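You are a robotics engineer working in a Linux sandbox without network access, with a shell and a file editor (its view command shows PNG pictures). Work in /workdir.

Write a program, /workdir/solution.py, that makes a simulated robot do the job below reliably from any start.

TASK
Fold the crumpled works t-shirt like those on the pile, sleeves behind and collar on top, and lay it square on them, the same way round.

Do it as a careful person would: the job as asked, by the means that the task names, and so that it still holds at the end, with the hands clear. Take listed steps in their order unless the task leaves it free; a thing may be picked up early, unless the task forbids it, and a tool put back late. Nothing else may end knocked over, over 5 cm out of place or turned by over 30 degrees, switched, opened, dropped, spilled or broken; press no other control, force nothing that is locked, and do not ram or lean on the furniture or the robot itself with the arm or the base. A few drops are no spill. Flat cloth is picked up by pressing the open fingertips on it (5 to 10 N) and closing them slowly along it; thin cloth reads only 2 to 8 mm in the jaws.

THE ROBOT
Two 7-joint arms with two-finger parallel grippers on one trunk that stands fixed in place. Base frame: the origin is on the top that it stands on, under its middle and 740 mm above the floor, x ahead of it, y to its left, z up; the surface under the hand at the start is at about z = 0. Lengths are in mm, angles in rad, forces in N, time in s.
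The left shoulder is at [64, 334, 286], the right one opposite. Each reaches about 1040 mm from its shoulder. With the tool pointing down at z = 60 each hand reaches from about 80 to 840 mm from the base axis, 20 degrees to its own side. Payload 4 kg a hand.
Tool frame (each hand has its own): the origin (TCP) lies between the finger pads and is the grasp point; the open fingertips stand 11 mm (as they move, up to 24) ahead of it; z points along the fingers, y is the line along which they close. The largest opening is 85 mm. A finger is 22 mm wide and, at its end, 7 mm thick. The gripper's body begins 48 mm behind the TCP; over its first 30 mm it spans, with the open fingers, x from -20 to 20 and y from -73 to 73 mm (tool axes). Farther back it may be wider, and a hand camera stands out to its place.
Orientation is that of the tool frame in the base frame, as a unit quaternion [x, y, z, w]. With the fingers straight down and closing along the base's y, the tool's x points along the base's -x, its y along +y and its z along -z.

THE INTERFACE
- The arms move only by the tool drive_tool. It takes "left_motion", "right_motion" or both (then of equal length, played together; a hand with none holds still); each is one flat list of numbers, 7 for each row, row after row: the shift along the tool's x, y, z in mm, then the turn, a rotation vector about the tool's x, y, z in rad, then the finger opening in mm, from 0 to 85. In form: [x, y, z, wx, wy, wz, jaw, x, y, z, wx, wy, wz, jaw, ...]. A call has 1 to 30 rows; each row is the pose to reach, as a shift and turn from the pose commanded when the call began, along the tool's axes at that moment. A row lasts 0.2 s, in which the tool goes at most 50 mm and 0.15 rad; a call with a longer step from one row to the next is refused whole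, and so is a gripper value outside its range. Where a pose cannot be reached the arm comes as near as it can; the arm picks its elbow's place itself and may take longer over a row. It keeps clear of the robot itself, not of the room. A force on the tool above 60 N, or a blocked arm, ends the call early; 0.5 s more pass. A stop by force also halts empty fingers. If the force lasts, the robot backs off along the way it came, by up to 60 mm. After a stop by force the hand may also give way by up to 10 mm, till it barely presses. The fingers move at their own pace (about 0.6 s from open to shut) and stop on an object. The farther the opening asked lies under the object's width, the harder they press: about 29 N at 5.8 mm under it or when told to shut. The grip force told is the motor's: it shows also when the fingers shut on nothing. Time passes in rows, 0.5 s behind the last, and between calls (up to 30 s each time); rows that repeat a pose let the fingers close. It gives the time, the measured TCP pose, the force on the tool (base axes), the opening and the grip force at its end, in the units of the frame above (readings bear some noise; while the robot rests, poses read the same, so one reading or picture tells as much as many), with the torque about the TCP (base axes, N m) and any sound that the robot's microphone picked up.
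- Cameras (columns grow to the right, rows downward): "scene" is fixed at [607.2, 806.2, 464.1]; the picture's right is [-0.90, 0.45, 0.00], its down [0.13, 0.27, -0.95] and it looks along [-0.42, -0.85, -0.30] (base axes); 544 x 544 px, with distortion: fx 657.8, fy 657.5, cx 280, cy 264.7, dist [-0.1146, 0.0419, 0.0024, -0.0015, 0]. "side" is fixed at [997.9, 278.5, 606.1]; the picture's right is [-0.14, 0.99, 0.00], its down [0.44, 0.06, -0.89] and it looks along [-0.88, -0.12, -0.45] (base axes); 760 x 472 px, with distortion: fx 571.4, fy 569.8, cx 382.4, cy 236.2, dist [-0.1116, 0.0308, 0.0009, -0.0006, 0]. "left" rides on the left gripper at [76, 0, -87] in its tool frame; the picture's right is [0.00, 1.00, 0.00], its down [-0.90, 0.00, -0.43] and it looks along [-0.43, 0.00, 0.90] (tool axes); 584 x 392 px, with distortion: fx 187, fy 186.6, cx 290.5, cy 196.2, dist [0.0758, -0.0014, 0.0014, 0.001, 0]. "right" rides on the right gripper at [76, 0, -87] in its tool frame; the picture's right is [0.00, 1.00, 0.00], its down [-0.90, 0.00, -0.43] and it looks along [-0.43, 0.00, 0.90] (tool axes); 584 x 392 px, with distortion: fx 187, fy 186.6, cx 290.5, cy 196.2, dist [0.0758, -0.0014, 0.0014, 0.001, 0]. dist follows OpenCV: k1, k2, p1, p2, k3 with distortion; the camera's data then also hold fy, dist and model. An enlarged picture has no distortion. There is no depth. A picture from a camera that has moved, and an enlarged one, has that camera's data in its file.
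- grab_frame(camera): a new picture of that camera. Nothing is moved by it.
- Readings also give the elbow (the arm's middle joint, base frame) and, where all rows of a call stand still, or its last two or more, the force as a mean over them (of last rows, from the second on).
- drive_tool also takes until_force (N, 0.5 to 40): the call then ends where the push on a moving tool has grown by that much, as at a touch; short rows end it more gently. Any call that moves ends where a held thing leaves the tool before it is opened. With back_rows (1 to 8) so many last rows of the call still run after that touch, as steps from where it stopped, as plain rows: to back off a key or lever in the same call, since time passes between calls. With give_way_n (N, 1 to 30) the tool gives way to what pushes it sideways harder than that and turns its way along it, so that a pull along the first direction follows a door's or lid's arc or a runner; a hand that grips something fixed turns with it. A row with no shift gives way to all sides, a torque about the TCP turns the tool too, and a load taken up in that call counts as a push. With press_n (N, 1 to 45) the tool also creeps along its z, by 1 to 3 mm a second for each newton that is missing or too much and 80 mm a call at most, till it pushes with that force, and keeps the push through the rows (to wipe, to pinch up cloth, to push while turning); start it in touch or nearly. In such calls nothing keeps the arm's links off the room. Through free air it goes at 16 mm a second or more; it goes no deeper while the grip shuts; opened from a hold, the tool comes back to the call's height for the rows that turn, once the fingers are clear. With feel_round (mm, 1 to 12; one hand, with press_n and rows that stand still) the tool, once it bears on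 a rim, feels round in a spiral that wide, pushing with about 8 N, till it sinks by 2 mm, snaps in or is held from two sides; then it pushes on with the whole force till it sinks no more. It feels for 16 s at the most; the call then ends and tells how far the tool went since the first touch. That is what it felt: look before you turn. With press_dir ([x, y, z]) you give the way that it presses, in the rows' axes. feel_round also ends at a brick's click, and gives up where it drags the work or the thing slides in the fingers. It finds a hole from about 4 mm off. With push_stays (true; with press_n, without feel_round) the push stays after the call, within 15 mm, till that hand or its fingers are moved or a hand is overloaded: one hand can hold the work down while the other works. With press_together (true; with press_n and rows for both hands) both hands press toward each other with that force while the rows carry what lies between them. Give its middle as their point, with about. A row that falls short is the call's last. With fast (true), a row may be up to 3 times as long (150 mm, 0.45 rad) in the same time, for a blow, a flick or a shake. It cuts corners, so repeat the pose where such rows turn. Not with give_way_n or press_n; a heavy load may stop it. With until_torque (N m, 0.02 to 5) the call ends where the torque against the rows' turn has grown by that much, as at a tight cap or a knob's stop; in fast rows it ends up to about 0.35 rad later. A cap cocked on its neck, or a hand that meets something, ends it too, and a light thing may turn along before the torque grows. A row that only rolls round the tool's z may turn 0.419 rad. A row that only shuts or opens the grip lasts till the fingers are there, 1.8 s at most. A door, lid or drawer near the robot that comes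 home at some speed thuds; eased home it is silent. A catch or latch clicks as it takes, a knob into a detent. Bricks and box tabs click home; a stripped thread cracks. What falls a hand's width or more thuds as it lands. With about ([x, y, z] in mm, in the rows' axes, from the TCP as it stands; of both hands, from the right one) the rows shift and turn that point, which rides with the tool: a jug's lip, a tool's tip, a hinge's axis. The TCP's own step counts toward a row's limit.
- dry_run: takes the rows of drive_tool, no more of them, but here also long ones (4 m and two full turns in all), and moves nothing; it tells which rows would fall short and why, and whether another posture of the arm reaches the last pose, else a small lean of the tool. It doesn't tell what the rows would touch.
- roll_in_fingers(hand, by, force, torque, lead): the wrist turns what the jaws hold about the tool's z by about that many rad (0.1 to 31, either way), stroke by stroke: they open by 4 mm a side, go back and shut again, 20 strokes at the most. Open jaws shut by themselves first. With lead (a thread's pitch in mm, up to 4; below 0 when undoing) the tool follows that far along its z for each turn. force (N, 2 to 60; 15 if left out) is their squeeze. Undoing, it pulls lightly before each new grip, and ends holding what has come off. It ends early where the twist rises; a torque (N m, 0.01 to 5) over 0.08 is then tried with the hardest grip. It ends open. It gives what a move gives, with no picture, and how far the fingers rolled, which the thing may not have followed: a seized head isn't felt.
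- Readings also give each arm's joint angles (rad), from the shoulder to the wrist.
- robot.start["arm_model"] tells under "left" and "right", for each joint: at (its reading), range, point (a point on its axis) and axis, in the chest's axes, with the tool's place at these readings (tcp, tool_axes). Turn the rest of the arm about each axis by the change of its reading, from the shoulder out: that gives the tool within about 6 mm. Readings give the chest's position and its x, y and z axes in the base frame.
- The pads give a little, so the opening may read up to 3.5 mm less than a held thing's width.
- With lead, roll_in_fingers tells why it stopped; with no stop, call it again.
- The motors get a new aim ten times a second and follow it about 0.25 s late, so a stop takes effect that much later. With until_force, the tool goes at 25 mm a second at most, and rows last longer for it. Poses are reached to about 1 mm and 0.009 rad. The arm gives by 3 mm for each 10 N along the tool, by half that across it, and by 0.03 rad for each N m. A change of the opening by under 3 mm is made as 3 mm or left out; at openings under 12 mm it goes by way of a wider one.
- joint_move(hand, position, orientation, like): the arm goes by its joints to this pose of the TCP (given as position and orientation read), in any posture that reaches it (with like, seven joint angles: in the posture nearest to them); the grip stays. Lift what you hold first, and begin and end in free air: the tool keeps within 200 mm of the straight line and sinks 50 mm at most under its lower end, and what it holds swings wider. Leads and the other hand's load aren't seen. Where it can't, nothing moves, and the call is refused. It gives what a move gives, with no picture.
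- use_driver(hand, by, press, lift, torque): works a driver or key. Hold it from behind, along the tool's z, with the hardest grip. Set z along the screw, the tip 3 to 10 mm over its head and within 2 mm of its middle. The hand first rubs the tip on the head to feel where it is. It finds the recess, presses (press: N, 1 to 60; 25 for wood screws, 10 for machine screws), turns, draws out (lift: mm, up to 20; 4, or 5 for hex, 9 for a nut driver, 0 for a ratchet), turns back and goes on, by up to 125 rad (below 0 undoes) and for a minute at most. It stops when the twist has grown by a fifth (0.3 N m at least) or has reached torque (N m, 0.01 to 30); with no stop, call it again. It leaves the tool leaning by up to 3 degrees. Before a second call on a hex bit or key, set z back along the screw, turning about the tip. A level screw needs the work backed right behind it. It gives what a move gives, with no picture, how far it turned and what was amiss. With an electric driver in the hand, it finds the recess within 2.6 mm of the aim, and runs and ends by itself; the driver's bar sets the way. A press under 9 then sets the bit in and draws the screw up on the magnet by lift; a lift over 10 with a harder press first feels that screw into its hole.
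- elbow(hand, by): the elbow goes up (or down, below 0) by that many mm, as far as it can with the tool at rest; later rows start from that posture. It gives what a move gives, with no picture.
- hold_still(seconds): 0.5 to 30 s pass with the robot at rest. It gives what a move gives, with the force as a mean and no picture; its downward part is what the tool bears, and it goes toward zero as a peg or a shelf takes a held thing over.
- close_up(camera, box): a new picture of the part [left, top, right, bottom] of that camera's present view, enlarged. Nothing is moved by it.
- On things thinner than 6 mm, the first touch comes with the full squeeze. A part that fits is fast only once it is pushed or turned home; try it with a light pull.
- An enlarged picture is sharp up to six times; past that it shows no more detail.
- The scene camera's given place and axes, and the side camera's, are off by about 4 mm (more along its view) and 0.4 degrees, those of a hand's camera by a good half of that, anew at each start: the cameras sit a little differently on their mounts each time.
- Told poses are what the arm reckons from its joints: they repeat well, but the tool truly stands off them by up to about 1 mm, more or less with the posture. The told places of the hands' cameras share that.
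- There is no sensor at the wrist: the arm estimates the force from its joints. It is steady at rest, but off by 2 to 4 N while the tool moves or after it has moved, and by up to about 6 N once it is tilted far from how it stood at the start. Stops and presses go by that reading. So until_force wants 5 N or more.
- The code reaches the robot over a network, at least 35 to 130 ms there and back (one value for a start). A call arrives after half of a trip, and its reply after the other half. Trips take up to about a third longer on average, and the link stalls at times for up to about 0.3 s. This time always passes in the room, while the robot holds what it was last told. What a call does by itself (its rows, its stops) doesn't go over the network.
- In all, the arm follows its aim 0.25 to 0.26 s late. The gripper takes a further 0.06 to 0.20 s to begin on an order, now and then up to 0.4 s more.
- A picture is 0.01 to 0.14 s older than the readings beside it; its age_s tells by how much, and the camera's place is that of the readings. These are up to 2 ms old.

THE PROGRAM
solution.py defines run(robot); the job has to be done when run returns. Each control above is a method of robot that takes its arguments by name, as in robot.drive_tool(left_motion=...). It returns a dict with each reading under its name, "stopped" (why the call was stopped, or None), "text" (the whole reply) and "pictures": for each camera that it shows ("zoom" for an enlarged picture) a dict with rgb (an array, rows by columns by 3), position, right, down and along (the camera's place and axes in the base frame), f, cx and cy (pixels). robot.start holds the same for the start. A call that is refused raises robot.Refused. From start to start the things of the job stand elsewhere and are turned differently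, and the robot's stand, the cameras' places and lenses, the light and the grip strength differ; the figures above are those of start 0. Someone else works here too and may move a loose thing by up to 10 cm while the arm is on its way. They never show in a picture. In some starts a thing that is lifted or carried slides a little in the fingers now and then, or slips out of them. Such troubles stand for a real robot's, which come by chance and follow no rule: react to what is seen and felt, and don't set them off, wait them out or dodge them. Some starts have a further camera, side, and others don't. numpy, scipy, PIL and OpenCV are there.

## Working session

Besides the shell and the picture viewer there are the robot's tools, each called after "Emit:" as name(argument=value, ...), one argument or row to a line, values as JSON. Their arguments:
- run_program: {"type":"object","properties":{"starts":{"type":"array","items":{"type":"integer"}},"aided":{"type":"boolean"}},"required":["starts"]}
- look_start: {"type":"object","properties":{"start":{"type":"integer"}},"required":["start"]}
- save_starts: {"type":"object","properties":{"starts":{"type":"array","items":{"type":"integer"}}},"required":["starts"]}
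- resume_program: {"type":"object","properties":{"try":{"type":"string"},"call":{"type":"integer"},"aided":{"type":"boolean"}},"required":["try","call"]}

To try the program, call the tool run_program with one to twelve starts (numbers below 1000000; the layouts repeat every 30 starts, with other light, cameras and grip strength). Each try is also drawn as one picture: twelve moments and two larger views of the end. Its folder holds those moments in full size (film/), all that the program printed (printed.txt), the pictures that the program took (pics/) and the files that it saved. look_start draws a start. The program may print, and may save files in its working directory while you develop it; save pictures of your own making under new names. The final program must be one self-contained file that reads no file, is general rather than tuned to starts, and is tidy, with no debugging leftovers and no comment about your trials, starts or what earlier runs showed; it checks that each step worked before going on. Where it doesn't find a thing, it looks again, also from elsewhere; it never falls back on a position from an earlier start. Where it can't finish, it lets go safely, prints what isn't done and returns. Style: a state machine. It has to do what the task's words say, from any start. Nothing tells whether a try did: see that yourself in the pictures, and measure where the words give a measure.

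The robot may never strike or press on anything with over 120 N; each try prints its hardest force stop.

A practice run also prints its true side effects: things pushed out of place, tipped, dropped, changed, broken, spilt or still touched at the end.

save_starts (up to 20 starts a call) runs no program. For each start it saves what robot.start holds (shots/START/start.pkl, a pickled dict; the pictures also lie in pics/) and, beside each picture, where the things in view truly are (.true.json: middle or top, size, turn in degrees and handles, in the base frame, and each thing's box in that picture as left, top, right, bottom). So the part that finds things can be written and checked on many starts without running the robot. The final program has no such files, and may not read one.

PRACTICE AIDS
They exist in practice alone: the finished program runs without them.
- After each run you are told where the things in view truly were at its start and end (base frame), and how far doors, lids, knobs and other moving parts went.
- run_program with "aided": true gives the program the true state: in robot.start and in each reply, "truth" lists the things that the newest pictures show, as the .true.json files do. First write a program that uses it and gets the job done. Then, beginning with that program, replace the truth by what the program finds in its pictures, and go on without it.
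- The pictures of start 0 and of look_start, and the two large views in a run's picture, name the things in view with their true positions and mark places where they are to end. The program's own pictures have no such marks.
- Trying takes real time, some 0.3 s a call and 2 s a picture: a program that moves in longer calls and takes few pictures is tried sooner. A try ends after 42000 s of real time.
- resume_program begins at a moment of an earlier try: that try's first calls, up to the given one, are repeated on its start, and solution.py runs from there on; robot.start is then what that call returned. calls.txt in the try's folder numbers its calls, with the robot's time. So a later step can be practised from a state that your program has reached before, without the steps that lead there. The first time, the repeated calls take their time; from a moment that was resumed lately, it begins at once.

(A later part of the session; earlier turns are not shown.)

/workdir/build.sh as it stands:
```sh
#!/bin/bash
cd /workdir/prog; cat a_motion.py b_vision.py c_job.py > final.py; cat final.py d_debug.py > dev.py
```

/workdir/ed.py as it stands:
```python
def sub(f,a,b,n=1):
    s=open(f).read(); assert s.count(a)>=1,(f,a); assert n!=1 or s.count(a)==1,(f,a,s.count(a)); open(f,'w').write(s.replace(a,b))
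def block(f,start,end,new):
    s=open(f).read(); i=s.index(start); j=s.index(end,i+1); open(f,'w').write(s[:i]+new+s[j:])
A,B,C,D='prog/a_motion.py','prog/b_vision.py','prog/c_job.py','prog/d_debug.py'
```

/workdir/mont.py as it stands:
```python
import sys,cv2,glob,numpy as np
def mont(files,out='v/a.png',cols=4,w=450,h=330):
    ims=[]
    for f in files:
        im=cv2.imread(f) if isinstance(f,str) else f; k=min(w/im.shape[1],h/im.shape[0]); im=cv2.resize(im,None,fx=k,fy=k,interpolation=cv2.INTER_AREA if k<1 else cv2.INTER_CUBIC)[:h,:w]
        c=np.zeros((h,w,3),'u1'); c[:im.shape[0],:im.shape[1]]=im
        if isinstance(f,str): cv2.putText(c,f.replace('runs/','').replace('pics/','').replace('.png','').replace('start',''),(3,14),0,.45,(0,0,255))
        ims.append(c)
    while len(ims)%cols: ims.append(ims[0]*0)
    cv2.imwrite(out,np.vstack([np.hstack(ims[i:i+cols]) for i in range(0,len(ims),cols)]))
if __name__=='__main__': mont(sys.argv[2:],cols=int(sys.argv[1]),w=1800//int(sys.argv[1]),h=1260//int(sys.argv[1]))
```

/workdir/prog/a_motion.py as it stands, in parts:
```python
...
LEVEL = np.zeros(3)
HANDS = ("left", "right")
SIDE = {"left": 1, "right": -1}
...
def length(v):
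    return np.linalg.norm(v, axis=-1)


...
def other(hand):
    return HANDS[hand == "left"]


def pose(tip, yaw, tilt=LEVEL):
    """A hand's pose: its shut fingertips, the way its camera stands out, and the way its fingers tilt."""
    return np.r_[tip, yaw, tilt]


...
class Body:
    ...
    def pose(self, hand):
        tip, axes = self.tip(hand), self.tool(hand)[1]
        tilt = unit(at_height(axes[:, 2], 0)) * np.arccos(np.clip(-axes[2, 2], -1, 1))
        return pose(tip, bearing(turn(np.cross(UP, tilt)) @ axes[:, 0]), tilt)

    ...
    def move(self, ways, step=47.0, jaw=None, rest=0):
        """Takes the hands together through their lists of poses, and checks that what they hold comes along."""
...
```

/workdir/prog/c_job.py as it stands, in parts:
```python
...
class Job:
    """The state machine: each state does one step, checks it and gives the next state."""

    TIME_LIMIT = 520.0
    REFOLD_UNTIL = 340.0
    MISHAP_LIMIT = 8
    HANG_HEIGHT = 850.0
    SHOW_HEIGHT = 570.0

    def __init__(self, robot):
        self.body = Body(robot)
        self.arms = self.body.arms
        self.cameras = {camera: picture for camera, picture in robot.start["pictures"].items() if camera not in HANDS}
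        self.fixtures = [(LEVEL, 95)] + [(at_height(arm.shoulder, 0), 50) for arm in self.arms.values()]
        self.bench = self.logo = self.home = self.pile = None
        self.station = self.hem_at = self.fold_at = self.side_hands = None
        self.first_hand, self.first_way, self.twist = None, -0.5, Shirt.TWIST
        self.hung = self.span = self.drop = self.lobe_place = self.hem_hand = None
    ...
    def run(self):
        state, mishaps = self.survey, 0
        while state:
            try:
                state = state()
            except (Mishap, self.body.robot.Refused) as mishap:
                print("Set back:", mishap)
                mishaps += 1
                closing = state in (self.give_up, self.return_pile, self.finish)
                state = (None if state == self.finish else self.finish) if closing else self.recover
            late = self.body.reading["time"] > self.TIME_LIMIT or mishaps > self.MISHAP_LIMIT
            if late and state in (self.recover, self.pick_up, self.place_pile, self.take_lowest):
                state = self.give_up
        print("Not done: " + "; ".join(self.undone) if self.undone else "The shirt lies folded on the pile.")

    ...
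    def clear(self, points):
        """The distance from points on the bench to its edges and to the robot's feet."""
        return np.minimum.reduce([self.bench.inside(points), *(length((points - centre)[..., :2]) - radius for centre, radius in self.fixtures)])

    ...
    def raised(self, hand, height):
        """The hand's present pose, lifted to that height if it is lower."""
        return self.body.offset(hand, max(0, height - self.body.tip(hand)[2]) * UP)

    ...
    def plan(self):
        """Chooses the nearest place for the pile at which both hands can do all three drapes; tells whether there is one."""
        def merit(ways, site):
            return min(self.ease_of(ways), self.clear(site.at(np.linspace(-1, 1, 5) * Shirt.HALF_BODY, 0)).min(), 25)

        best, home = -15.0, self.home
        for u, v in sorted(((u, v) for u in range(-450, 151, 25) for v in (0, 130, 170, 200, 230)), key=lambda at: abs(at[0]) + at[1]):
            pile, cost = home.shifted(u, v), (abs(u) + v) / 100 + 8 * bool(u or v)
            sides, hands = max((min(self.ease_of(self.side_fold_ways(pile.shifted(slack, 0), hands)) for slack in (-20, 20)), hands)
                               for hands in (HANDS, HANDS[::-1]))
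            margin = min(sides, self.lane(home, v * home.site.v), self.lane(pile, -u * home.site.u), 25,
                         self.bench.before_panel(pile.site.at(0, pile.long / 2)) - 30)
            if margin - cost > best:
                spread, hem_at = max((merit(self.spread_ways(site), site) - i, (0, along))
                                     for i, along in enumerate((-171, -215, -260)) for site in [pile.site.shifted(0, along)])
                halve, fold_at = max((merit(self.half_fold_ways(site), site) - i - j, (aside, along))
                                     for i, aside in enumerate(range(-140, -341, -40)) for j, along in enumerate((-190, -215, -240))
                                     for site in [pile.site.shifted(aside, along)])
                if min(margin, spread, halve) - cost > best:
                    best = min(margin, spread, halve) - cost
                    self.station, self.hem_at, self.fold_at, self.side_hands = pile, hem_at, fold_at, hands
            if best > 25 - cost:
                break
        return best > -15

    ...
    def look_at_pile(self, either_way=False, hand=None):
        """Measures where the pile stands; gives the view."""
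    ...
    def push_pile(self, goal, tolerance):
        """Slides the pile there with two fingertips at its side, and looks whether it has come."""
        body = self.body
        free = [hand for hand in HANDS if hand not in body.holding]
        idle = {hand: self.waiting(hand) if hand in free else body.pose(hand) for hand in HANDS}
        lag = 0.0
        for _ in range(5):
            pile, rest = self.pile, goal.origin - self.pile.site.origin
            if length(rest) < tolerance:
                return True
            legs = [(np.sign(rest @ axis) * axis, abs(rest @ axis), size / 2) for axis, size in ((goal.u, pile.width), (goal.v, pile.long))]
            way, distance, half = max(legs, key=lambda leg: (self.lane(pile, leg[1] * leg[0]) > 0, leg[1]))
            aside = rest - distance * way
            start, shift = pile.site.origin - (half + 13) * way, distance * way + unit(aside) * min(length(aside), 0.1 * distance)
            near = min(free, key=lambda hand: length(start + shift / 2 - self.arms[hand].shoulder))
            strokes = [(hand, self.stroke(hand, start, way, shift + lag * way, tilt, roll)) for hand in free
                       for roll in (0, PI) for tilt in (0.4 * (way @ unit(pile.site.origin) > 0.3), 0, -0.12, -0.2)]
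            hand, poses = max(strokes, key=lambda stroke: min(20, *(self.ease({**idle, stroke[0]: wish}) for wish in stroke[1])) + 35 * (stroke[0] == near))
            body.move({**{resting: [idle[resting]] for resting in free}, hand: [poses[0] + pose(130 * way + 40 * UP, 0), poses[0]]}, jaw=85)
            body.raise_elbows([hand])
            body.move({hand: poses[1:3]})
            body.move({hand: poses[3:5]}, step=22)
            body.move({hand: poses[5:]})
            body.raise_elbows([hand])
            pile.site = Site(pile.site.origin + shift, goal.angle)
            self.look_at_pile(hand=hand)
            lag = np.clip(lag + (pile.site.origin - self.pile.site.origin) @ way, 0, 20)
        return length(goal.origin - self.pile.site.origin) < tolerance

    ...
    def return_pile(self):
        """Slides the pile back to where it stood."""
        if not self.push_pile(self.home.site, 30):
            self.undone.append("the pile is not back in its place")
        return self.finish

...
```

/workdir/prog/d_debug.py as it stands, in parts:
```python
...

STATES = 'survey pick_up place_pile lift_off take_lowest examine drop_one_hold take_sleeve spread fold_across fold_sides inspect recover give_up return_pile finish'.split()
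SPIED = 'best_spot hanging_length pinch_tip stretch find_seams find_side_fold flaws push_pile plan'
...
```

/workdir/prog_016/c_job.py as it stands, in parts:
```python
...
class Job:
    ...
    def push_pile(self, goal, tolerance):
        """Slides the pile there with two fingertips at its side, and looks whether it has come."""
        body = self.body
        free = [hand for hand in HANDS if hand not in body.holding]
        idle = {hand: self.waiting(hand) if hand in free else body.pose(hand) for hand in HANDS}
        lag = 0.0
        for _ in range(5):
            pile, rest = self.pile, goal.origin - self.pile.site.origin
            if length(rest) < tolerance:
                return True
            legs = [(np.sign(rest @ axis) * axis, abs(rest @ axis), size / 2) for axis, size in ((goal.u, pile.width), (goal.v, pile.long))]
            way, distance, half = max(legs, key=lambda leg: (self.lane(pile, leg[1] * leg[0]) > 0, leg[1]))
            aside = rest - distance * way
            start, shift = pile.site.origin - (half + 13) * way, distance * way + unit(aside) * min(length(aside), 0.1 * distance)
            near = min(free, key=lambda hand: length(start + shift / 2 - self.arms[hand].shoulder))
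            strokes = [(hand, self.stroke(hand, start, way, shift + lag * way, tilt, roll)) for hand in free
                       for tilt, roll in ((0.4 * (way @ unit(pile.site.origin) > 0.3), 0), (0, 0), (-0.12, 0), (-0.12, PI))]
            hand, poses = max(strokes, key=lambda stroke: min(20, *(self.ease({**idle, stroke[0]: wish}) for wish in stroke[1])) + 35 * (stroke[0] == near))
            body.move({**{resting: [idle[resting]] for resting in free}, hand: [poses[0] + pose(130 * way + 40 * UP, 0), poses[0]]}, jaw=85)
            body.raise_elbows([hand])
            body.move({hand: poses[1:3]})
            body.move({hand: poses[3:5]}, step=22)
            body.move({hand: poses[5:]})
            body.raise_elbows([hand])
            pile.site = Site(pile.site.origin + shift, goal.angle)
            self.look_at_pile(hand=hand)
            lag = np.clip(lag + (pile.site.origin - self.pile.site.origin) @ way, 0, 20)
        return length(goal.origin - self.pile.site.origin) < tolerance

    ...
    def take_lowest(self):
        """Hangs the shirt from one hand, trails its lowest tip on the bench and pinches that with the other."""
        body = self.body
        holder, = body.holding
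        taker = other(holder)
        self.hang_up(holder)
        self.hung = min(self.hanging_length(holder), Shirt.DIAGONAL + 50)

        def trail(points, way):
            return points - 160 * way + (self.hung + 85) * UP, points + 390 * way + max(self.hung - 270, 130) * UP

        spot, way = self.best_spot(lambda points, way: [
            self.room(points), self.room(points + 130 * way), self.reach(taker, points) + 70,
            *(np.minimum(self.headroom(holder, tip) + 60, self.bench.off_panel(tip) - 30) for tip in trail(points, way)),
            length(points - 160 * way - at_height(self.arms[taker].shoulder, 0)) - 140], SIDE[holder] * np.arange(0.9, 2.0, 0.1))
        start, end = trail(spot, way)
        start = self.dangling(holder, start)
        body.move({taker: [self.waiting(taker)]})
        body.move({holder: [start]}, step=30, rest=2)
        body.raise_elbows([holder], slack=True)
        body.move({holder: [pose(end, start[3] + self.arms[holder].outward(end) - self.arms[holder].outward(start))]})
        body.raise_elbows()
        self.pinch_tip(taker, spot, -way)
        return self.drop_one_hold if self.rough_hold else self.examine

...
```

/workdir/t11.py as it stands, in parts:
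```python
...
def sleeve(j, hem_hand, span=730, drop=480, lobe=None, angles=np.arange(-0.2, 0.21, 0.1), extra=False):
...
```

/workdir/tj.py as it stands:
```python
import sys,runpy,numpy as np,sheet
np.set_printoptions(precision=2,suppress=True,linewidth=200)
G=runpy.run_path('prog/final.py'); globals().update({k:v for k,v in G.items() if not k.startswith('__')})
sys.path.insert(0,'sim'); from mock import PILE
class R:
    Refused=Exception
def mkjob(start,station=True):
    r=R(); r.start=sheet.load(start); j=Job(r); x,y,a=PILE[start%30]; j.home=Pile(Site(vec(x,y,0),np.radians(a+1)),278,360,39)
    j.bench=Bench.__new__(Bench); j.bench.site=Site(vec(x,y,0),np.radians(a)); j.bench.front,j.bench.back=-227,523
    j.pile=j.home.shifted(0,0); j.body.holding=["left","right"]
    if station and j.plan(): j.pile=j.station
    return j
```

```bash
cd /workdir; sed -i 's/self.bench.off_panel(tip) - 30/self.bench.before_panel(tip) - 20/' t12.py; sed -i 's/self.bench.off_panel(points + u/self.bench.before_panel(points + u/' t11.py; cat > t11c.py <<'E'
from t11 import *
for s in map(int,sys.argv[1:]):
    j=mkjob(s); print(s)
    for h in HANDS:
        j.body.holding=[other(h),h]; j.body.pose=lambda hand: pose(LEVEL,-1.3 if hand=='left' else -0.75)
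        sleeve(j,h,extra=20,span=750,drop=420,lobe=SIDE[h]*80)
E
python3 t12.py 7 0 1 2 10 14 16 | cut -c1-170 | grep -v " 520 "; python3 t11c.py 7 1 10 14 16 | cut -c1-220; sed -i 's/for tilt, roll in ((0.4 \* (way @ unit(pile.site.origin) > 0.3), 0), (0, 0), (-0.12, 0), (-0.12, PI))\]/for roll in (0, PI) for tilt in (0.4 * (way @ unit(pile.site.origin) > 0.3), 0, -0.12, -0.2)]/' t6.py; python3 t6.py 0 1 2 10 14 16
```

```text
7 station [0. 0.] (0, -171) (-180, -190) ('right', 'left') plan 0.1s
   spread 26 half 41 sides 73
    left 760 [310.  20.] 1.3 [145. 141. 255. 168. 137. 145.] [(100, 100, 59), (100, 100, 59), (100, 100, 59)]
    right 760 [350. 170.] -1.4 [120. 117. 156. 152. 152. 123.] [(100, 100, 59), (100, 100, 59), (100, 100, 59)]
0 station [-125.   -0.] (0, -171) (-140, -190) ('right', 'left') plan 0.5s
   spread 26 half 34 sides 72
    left 760 [310.   0.] 1.3 [131. 130. 239. 177. 134. 132.] [(100, 100, 59), (100, 100, 59), (100, 100, 59)]
    right 760 [340. 150.] -1.4 [115. 109. 158. 174. 136. 114.] [(100, 100, 59), (100, 100, 59), (100, 100, 59)]
1 station [-225.   -0.] (0, -171) (-140, -190) ('right', 'left') plan 0.7s
   spread 28 half 34 sides 73
    left 760 [310.   0.] 1.3 [131. 130. 239. 177. 134. 132.] [(100, 100, 59), (100, 100, 59), (100, 100, 59)]
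    right 760 [340. 150.] -1.4 [116. 109. 158. 174. 136. 114.] [(100, 100, 59), (100, 100, 59), (100, 100, 59)]
2 station [-75.  -0.] (0, -171) (-140, -190) ('right', 'left') plan 0.3s
   spread 26 half 33 sides 72
    left 760 [310.   0.] 1.3 [131. 130. 239. 177. 134. 132.] [(100, 100, 59), (100, 100, 59), (100, 100, 59)]
    right 760 [340. 150.] -1.4 [116. 109. 158. 174. 136. 114.] [(100, 100, 59), (100, 100, 59), (100, 100, 59)]
10 station [-225.  230.] (0, -215) (-220, -190) ('left', 'right') plan 2.7s
   spread 23 half 23 sides 2
    left 760 [410. 120.] 1.6 [210. 214. 270. 159. 160. 318.] [(96, 96, 59), (96, 96, 59), (96, 96, 59)]
    right 760 [400. 100.] -1.5 [220. 177. 235. 185. 146. 196.] [(96, 96, 59), (96, 96, 59), (96, 96, 59)]
14 station [-200.  230.] (0, -260) (-140, -215) ('left', 'right') plan 2.8s
   spread 65 half 47 sides 14
    left 760 [410.  90.] 1.5 [260. 251. 293. 184. 183. 287.] [(100, 100, 59), (100, 100, 59), (100, 100, 59)]
    right 760 [390.  20.] -1.4 [280. 175. 278. 251. 168. 199.] [(100, 100, 59), (100, 100, 59), (100, 100, 59)]
16 station [ 25. 170.] (0, -171) (-140, -190) ('right', 'left') plan 1.4s
   spread 34 half 26 sides 64
    left 760 [ 330. -230.] 1.6 [114. 207. 113.  89.  85. 141.] [(80, 92, 59), (100, 81, 59), (79, 70, 59)]
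    right 760 [310. -30.] -1.2 [216. 149. 264. 148. 174. 145.] [(31, 31, 59), (31, 31, 59), (31, 31, 59)]
7
  hem left spot [390. 100.] ang 0.0 merit 122 [122. 193. 197. 166.] ease [100, 100, 95, 100] v {'left': [88, 190, 240, 215], 'right': [-443, -340, -291, -220]}
  hem right spot [390. 100.] ang -0.2 merit 120 [120. 204. 268. 420.] ease [100, 100, 100, 94] v {'left': [124, 244, 303, 247], 'right': [-291, -170, -112, -72]}
1
  hem left spot [380.  80.] ang 0.0 merit 116 [117. 177. 201. 159.] ease [100, 100, 81, 100] v {'left': [81, 183, 233, 208], 'right': [-450, -347, -298, -227]}
  hem right spot [370.  80.] ang -0.1 merit 117 [122. 172. 296. 393.] ease [100, 100, 100, 100] v {'left': [163, 276, 330, 267], 'right': [-311, -199, -145, -102]}
10
  hem left spot [380. -70.] ang 0.0 merit 137 [137. 140. 298. 550.] ease [100, 100, 100, 100] v {'left': [308, 163, 93, 78], 'right': [308, 163, 93, 93]}
  hem right spot [360. 110.] ang 0.0 merit 150 [230. 169. 277. 530.] ease [100, 100, 100, 100] v {'left': [288, 143, 73, 73], 'right': [288, 143, 73, 58]}
14
  hem left spot [ 390. -110.] ang 0.0 merit 173 [173. 175. 260. 510.] ease [100, 100, 100, 100] v {'left': [268, 123, 53, 38], 'right': [268, 123, 53, 53]}
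  hem right spot [390. 120.] ang 0.0 merit 179 [250. 200. 252. 510.] ease [100, 100, 100, 100] v {'left': [268, 123, 53, 53], 'right': [268, 123, 53, 38]}
16
  hem left spot [ 320. -220.] ang 0.0 merit 105 [107. 128. 201. 116.] ease [56, 100, 100, 32] v {'left': [342, 239, 190, 144], 'right': [-189, -291, -341, -270]}
  hem right spot [ 320. -280.] ang 0.1 merit 60 [ 67.  96.  60. 507.] ease [48, 100, 100, 100] v {'left': [382, 270, 216, 152], 'right': [-93, -205, -259, -239]}
0 [-125.   -0.]
   out [-125.   -0.] left 0.0 0 [100, 100, 50, 50, 50, 50, 100] lean [-9, 0, 0, 0, 0, 0, 0] lane 179
   back [125.   0.] left 0.4 0 [100, 100, 49, 49, 49, 49, 100] lean [23, 23, 23, 23, 23, 23, 23] lane 179
1 [-225.   -0.]
   out [-225.   -0.] left 0.0 0 [100, 100, 59, 50, 50, 50, 100] lean [-23, -13, -11, 0, 0, 0, 0] lane 181
   back [225.   0.] left 0.4 0 [100, 100, 49, 49, 49, 49, 100] lean [23, 23, 23, 23, 23, 23, 23] lane 181
2 [-75.  -0.]
   out [-75.  -0.] left 0.0 0 [100, 100, 50, 50, 50, 50, 100] lean [-2, 0, 0, 0, 0, 0, 0] lane 179
   back [75.  0.] left 0.4 0 [100, 100, 49, 49, 49, 49, 100] lean [23, 23, 23, 23, 23, 23, 23] lane 179
10 [-225.  230.]
   out [-23. 230.] right 0.0 0 [100, 100, 50, 61, 58, 61, 100] lean [0, 0, 0, 0, -2, -2, 0] lane 46
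   out [-202.   -0.] right 0.0 0 [100, 100, 50, 50, 50, 50, 100] lean [0, 0, 0, 0, 0, 0, 0] lane 63
   back [225. -22.] right 0.4 0 [96, 96, 49, 49, 49, 49, 96] lean [23, 23, 23, 23, 23, 23, 23] lane 51
   back [   0. -208.] right -0.12 3.1 [56, 34, 31, 51, 51, 51, 96] lean [-7, -7, -7, -7, -7, -7, -7] lane 58
14 [-200.  230.]
   out [-23. 230.] right 0.0 0 [100, 100, 50, 50, 50, 50, 100] lean [0, 0, 0, 0, 0, 0, 0] lane 102
   out [-177.   -0.] right 0.0 0 [100, 100, 50, 50, 50, 50, 100] lean [0, 0, 0, 0, 0, 0, 0] lane 112
   back [200. -20.] right 0.4 0 [100, 100, 49, 49, 49, 49, 100] lean [23, 23, 23, 23, 23, 23, 23] lane 107
   back [  -0. -210.] right -0.12 3.1 [53, 31, 28, 51, 51, 51, 100] lean [-7, -7, -7, -7, -7, -7, -7] lane 109
16 [ 25. 170.]
   out [ 17. 170.] right 0.0 0 [100, 100, 50, 50, 50, 50, 100] lean [0, 0, 0, 0, 0, 0, 0] lane 164
   back [ -17. -170.] right -0.12 0 [31, 31, 21, 31, 31, 31, 31] lean [-7, -7, -7, -7, -7, -7, -7] lane 172
```

```bash
cd /workdir; python3 - <<'E'
from ed import *
sub(C,"for v in (0, 130, 170, 200, 230))","for v in (0, 130, 170, 210, 230, 250))")
sub(C,'''                closing = state in (self.give_up, self.return_pile, self.finish)
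                state = (None if state == self.finish else self.finish) if closing else self.recover
''','''                closing = {self.give_up: self.finish, self.return_pile: self.retry_return, self.retry_return: self.finish, self.finish: None}
                state = closing.get(state, self.recover)
''')
block(C,'''        if not self.push_pile(self.home.site, 30):''','''        body = self.body
        body.holding = []''','''        self.push_pile(self.home.site, self.HOME_TOLERANCE)
        return self.finish

    def retry_return(self):
        """Lifts the hands from a stroke that went wrong, and looks where the pile stands before it pushes on."""
        self.body.move({hand: [self.raised(hand, 330)] for hand in HANDS}, jaw=85)
        self.look_at_pile()
        return self.return_pile()

    def finish(self):
        """Opens the hands and lifts them clear."""
        if self.home and length(self.pile.site.origin - self.home.site.origin) > self.HOME_TOLERANCE:
            self.undone.append("the pile is not back in its place")
''')
sub(C,"    SHOW_HEIGHT = 570.0\n","    SHOW_HEIGHT = 570.0\n    HOME_TOLERANCE = 30.0\n")
sub(D,"return_pile finish'","return_pile retry_return finish'")
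E
./build.sh; cat hf.py | head -30; ls runs/017_start74/pics | grep png | awk -F_ '$1>=196' | tr '\n' ' '; awk '/== spread/{c++} c>=1' runs/017_start74/log.txt | grep "^==\|find_\|stretch\|pinch(\|creases\|flaws" | cut -c1-200
```

```text
import sys; from an import *
run=sys.argv[1]; ims=[]; ims2=[]
for d in sorted(glob.glob(f'runs/{run}_start*'),key=lambda d:int(d.split('start')[1])):
    s=int(d.split('start')[1]); ev=parse(run,s); i=[k for k,e in enumerate(ev) if e['state']=='fold_sides' and e['cam'] in HANDS]
    if not i: continue
    site=pilesite(ev,i[-1]); f=lambda q:np.round([*site.of(vec(*q))]).astype(int).tolist()
    L=open(d+'/log.txt').read(); pl=[l for l in L.split('\n') if l.startswith('  pinch({')]
    N=nums(pl[-1]); M=nums(pl[-2]); j=[k for k,e in enumerate(ev) if e['state']=='fold_across' and e['cam'] in HANDS]
    e=ev[i[-1]]; e2=ev[j[-1]]
    print(s,'T-lay H',[f(q) for q in e2['tr']['C'][:2]],'N',f(e2['tr']['neck']),'M',f(M[:3]),f(M[7:10]),'| half: H',[f(q) for q in e['tr']['C'][:2]],'S',[f(q) for q in e['tr']['C'][2:]],'neck',f(e['tr']['neck']),'pinch',f(N[:3]),f(N[7:10]))
    im=ortho(e,site,(-500,280),(-260,240),20.,1.3,f"{s}")
    for p in (N[:3],N[7:10]): u,v=site.of(p); cv2.circle(im,(int((u+500)/1.3),int((240-v)/1.3)),9,(0,255,255),1)
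    ims.append(im)
    im=ortho(e2,site,(-400,400),(-260,480),25.,1.6,f"{s}",more=[ev[j[-2]]])
    for p in (M[:3],M[7:10]): u,v=site.of(p); cv2.circle(im,(int((u+400)/1.6),int((480-v)/1.6)),9,(0,255,255),1)
    ims2.append(im)
mont(ims,cols=3,w=600,h=385); mont(ims2,out='v/b.png',cols=4,w=480,h=444)
199_left.png 200_right.png 206_side.png 209_side.png 213_right.png 220_side.png 223_side.png 226_side.png 230_right.png 238_right.png == spread t=317.3 span=635.8 drop=480.0 at=-60.0 holding=['left', 'right'] pile=Pile([ 425.35 -414.84],273.7,279x358,39)
== fold_across t=332.7 span=635.8 drop=480.0 at=-60.0 holding=[] pile=Pile([ 425.35 -414.84],273.7,279x358,39)
  find_seams((View, View), Site([ 165.89 -431.63],273.7)) -> ([ 433.1  -193.88    0.  ], [ 434.71 -590.6     0.  ])
  pinch({left: [ 433.1  -193.88    0.      4.78    0.      0.      0.  ], right: [ 434.71 -590.6     0.      4.78    0.      0.      0.  ]}, 50) -> True
  stretch(455.0) -> 455.2
== fold_sides t=361.8 span=635.8 drop=480.0 at=-60.0 holding=[] pile=Pile([ 425.35 -414.84],273.7,279x358,39)
  find_side_fold(View, Site([ 176.81 -290.63],273.7)) -> (-135.4, -26.0)
  pinch({left: [ 164.08 -155.75    0.      0.06    0.     -0.      0.  ], right: [ 381.62 -141.67    0.      0.06    0.     -0.      0.  ]}, 50) -> True
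== inspect t=399.9 span=635.8 drop=480.0 at=-60.0 holding=[] pile=Pile([ 425.35 -414.84],273.7,279x358,39)
  creases(<7449>) -> 0.196
  flaws(View) -> (the folded shirt is creased)
== return_pile t=404.8 span=635.8 drop=480.0 at=-60.0 holding=[] pile=Pile([ 425.35 -414.84],273.7,279x358,39)
== finish t=440.1 span=635.8 drop=480.0 at=-60.0 holding=[] pile=Pile([ 409.28 -606.68],272.8,288x370,39)
```

```bash
cd /workdir; sed -i 's/^    s=int(d.split(.start.)\[1\]); ev=/    s=int(d.split("start")[1])\n    if sys.argv[2:] and str(s) not in sys.argv[2:]: continue\n    ev=/' hf.py; python3 hf.py 017 74 55 64; python3 - <<'E'
import cv2,numpy as np
from mont import mont
a=cv2.imread('v/a.png'); b=cv2.imread('v/b.png')[:, :1800]
mont([f'runs/017_start74/pics/{n}.png' for n in ('206_side','209_side','220_side','223_side')],out='v/c.png',cols=4,w=450,h=280)
cv2.imwrite('v/a.png',np.vstack([b,a,cv2.imread('v/c.png')]))
E
```

```text
55 T-lay H [[-242, -273], [213, -268]] N [-2, 161] M [-191, 30] [199, 12] | half: H [[-358, -2], [71, 45]] S [[105, -7], [-383, -5]] neck [-148, 100] pinch [-276, -228] [-277, -10]
64 T-lay H [[-239, -159], [163, -152]] N [-31, 125] M [-220, 103] [180, 69] | half: H [[-352, 40], [80, 75]] S [[93, 36], [-350, 31]] neck [-150, 142] pinch [-290, -188] [-290, 30]
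74 T-lay H [[-243, -175], [191, -261]] N [-8, 137] M [-220, 23] [176, -4] | half: H [[-353, -10], [87, 44]] S [[124, -31], [-394, -78]] neck [-143, 80] pinch [-277, -243] [-276, -25]
```

View /workdir/v/a.png

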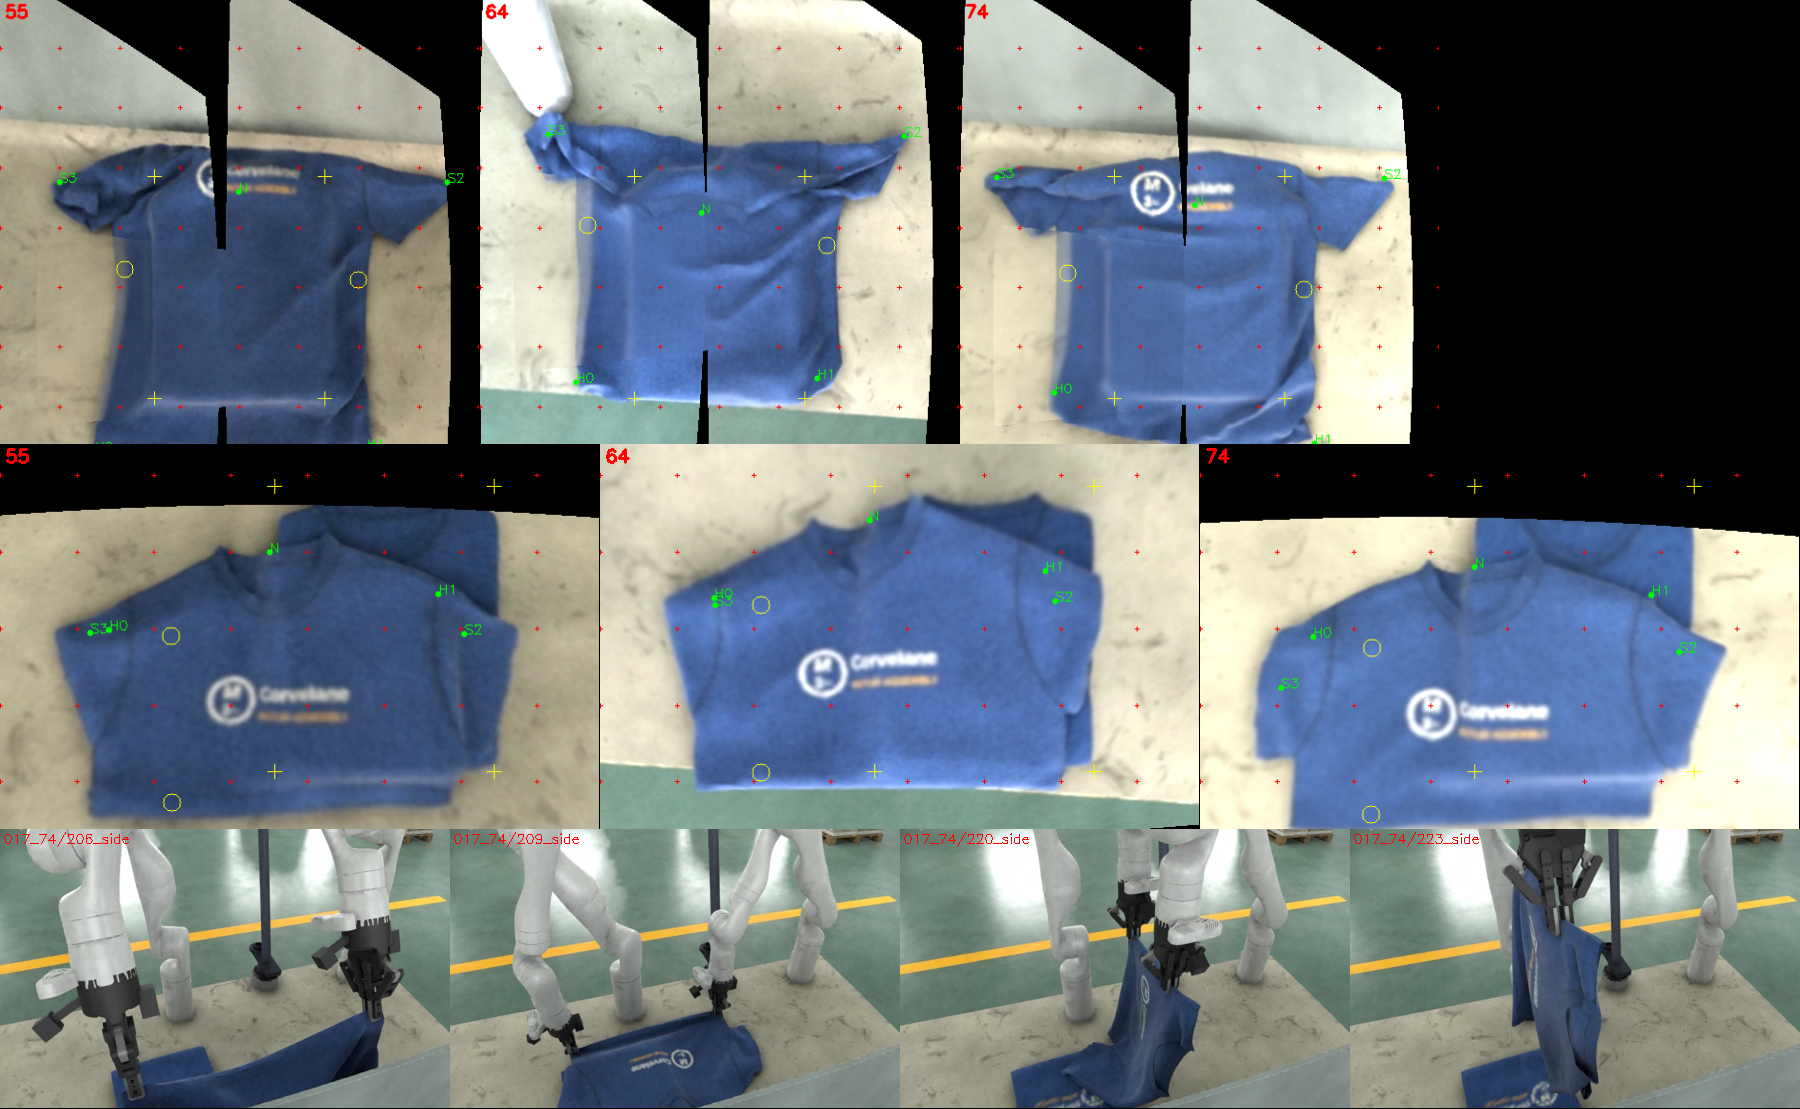

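```bash
cd /workdir; cat mk.sh; SET="Job.REFOLD_UNTIL=0" N=50 timeout 570 ./mk.sh 400 "28 0" "7 1" 2>&1 | tail -60 | cut -c1-200
```

```text
#!/bin/bash
# mk.sh CAP "start seed" "start seed" ... : run mocks two at a time
cap=$1; shift; cd /workdir; ./build.sh
printf '%s\n' "$@" | xargs -P2 -I{} bash -c 'set -- {}; SET="DEV[\"cap\"]='$cap';$SET" python3 -u sim/mock.py prog/dev.py $1 $2 aided > /tmp/m$1_$2$TAG.txt 2>&1'
for a in "$@"; do set -- $a; echo "--- $a"; grep -v 'HELD {}\|^   #\|outmost\|best_spot\|  pinch(\|STOP force' /tmp/m$1_$2$TAG.txt | sed 's/ pile=Pile.*//' | cut -c1-150 | tail -${N:-45}; done
  creases(<7458>) -> 0.031
  flaws(View) -> ()
== return_pile t=253.6 span=615.9 drop=520.0 at=-70.0 holding=[]
  refit(View, False) -> Pile([ 383.36 -587.21],271.1,288x370,39)
  refit(View, False) -> Pile([ 202.15 -583.37],271.1,288x370,39)
  refit(View, False) -> None
  refit(View, False) -> None
Set back: the pile does not show where it was
== retry_return t=301.7 span=615.9 drop=520.0 at=-70.0 holding=[]
  refit(View, False) -> None
  refit(View, False) -> None
Set back: the pile does not show where it was
== finish t=309.1 span=615.9 drop=520.0 at=-70.0 holding=[]
The shirt lies folded on the pile.
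bench -223.0 521.0 home Pile([ 176.96 -626.14],271.1,288x368,39) station Pile([ 403.12 -421.81],271.1,288x368,39) (0, -260) (-140, -215) ('left', 'rig
end t=311 real=356
--- 7 1
== survey t=0.0 span=None drop=None at=None holding=[] pile=None
  refit(View, True) -> Pile([529.57 355.45],45.9,290x370,38)
  refit(View, False) -> Pile([530.63 355.82],45.9,288x369,39)
  plan() -> True
== pick_up t=30.8 span=None drop=None at=None holding=[]
  pinch_tip(right, [406.   0.   0.], [0.96 0.3  0.  ]) -> 0.000
== place_pile t=45.2 span=None drop=None at=None holding=['right']
  HELD {'right': [[-350, -161]]}
  refit(View, False) -> Pile([529.71 355.6 ],45.9,289x368,39)
  push_pile(Site([530.63 355.82],45.9), 24) -> True
== take_lowest t=51.6 span=None drop=None at=None holding=['right']
  HELD {'right': [[-350, -161]]}
  hanging_length(right) -> 760.0
  pinch_tip(left, [350. 170.   0.], [-0.17  0.99 -0.  ]) -> -0.646
== examine t=72.4 span=None drop=None at=None holding=['right', 'left']
  HELD {'left': [[197, -634]], 'right': [[-350, -161]]}
  stretch(810.0) -> 800.8
  ORACLE near [[421.  10. 497. 801.] [595. 799. 703.  11.]] drop [304.  -9. 430. -10.] vision take_sleeve truth take_sleeve span=786 drop=420.0 at=140
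== take_sleeve t=81.2 span=785.8 drop=420.0 at=140.0 holding=['right', 'left']
  HELD {'left': [[197, -634]], 'right': [[-350, -161]]}
  pinch_tip(left, [415. 100.   0.], [0.91 0.41 0.  ]) -> 0.000
== examine t=97.8 span=785.8 drop=420.0 at=140.0 holding=['right', 'left']
  HELD {'left': [[340, -152]], 'right': [[-350, -161]]}
  stretch(810.0) -> 713.6
  ORACLE near [[777. 535.  29. 715.] [516. 765. 713.  11.]] drop [498. 514. -26.  -9.] vision spread truth spread span=699 drop=497.5 at=140.0
== spread t=106.2 span=698.6 drop=497.5 at=140.0 holding=['right', 'left']
  HELD {'left': [[340, -152]], 'right': [[-350, -161]]}
== fold_across t=117.7 span=698.6 drop=497.5 at=140.0 holding=[]
  find_seams((View, View), Site([652.43 236.51],45.9)) -> ([326.05 260.6    0.  ], [599.89 532.74   0.  ])
  stretch(455.0) -> 455.1
== fold_sides t=135.8 span=698.6 drop=497.5 at=140.0 holding=[]
  find(View, Site([423.05 208.28],45.9), surface) -> Site([459.78 199.61],44.7)
  find_side_fold(View, Site([540.71  94.1 ],45.9)) -> (-125.1, -30.0)
== inspect t=161.4 span=698.6 drop=497.5 at=140.0 holding=[]
  find(View, Site([529.71 355.6 ],45.9), 67.0) -> Site([518.6  349.55],47.0)
  creases(<7450>) -> 0.069
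  flaws(View) -> (the shirt sticks out over the pile)
== return_pile t=165.5 span=698.6 drop=497.5 at=140.0 holding=[]
  push_pile(Site([530.63 355.82],45.9), 30.0) -> True
== finish t=165.5 span=698.6 drop=497.5 at=140.0 holding=[]
Not done: the shirt sticks out over the pile
bench -223.0 521.0 home Pile([530.63 355.82],45.9,288x369,39) station Pile([530.63 355.82],45.9,288x369,39) (0, -171) (-180, -190) ('right', 'left')
end t=168 real=248
```

```bash
cd /workdir; grep -v 'HELD {}\|^   #\|outmost\|best_spot\|  pinch(' /tmp/m28_0.txt | sed 's/ pile=Pile.*//' | cut -c1-170 | head -52; grep -i "collis\|hit\|touch\|block" /tmp/m28_0.txt /tmp/m7_1.txt | head
```

```text
== survey t=0.0 span=None drop=None at=None holding=[] pile=None
  refit(View, True) -> Pile([ 176.46 -625.85],270.9,290x370,38)
      STOP force
  refit(View, False) -> Pile([ 176.96 -626.14],271.1,288x368,39)
  plan() -> True
== pick_up t=34.5 span=None drop=None at=None holding=[]
  pinch_tip(left, [ 192.   -308.89    0.  ], [ 0.02 -1.    0.  ]) -> 0.000
== place_pile t=46.3 span=None drop=None at=None holding=['left']
  HELD {'left': [[-199, -273]]}
  refit(View, False) -> Pile([ 176.47 -626.35],270.9,288x369,39)
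  refit(View, False) -> Pile([ 399.42 -621.76],270.9,290x368,39)
  refit(View, False) -> Pile([ 395.14 -422.96],271.1,288x370,39)
  push_pile(Site([ 403.12 -421.81],271.1), 24) -> True
== take_lowest t=81.0 span=None drop=None at=None holding=['left']
  HELD {'left': [[-199, -273]]}
  hanging_length(left) -> 549.8
  pinch_tip(right, [370.  80.   0.], [ 0.03 -1.   -0.  ]) -> 0.650
== examine t=108.4 span=None drop=None at=None holding=['left', 'right']
  HELD {'left': [[-199, -273]], 'right': [[201, -636]]}
      STOP force
  stretch(810.0) -> 525.9
  ORACLE near [[313. 534. 505. 143.] [391.  27. 475. 524.]] drop [221. -22. 414. 108.] vision drop_one_hold truth drop_one_hold span=511 drop=None at=None
== drop_one_hold t=117.3 span=510.9 drop=None at=None holding=['left', 'right']
  HELD {'left': [[-199, -273]], 'right': [[201, -636]]}
== take_lowest t=120.6 span=510.9 drop=None at=None holding=['right']
  HELD {'right': [[201, -636]]}
  hanging_length(right) -> 709.2
  pinch_tip(left, [400. 100.   0.], [-0.07  1.   -0.  ]) -> -0.593
== examine t=146.7 span=510.9 drop=None at=None holding=['right', 'left']
  HELD {'left': [[-236, -106]], 'right': [[201, -636]]}
      STOP force
  stretch(810.0) -> 728.8
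  ORACLE near [[546. 736. 600.  77.] [393.  27. 495. 733.]] drop [285. -27. 403.  64.] vision take_sleeve truth take_sleeve span=714 drop=390.0 at=-70.0
== take_sleeve t=155.1 span=713.8 drop=390.0 at=-70.0 holding=['right', 'left']
  HELD {'left': [[-236, -106]], 'right': [[201, -636]]}
  pinch_tip(right, [405. 110.   0.], [ 0.91 -0.41  0.  ]) -> 0.000
== examine t=171.7 span=713.8 drop=390.0 at=-70.0 holding=['left', 'right']
  HELD {'left': [[-236, -106]], 'right': [[346, -155]]}
      STOP force
  stretch(810.0) -> 630.9
  ORACLE near [[504. 676. 659.  76.] [773. 519.  30. 691.]] drop [503. 494.  -6.  46.] vision spread truth spread span=616 drop=520.0 at=-70.0
== spread t=180.1 span=615.9 drop=520.0 at=-70.0 holding=['left', 'right']
  HELD {'left': [[-236, -106]], 'right': [[346, -155]]}
== fold_across t=195.0 span=615.9 drop=520.0 at=-70.0 holding=[]
  find_seams((View, View), Site([ 135.19 -427.9 ],271.1)) -> ([ 417.07 -208.5     0.  ], [ 438.06 -576.17    0.  ])
  stretch(455.0) -> 454.8
== fold_sides t=216.9 span=615.9 drop=520.0 at=-70.0 holding=[]
  find(View, Site([ 342.24 -283.94],271.1), surface) -> Site([ 310.47 -296.55],271.1)
  find_side_fold(View, Site([ 177.52 -287.07],271.1)) -> (-131.8, -20.0)
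!! t=235.9 left vs robot -1
!! t=235.9 right vs robot -1
!! t=241.4 left vs robot -18
```

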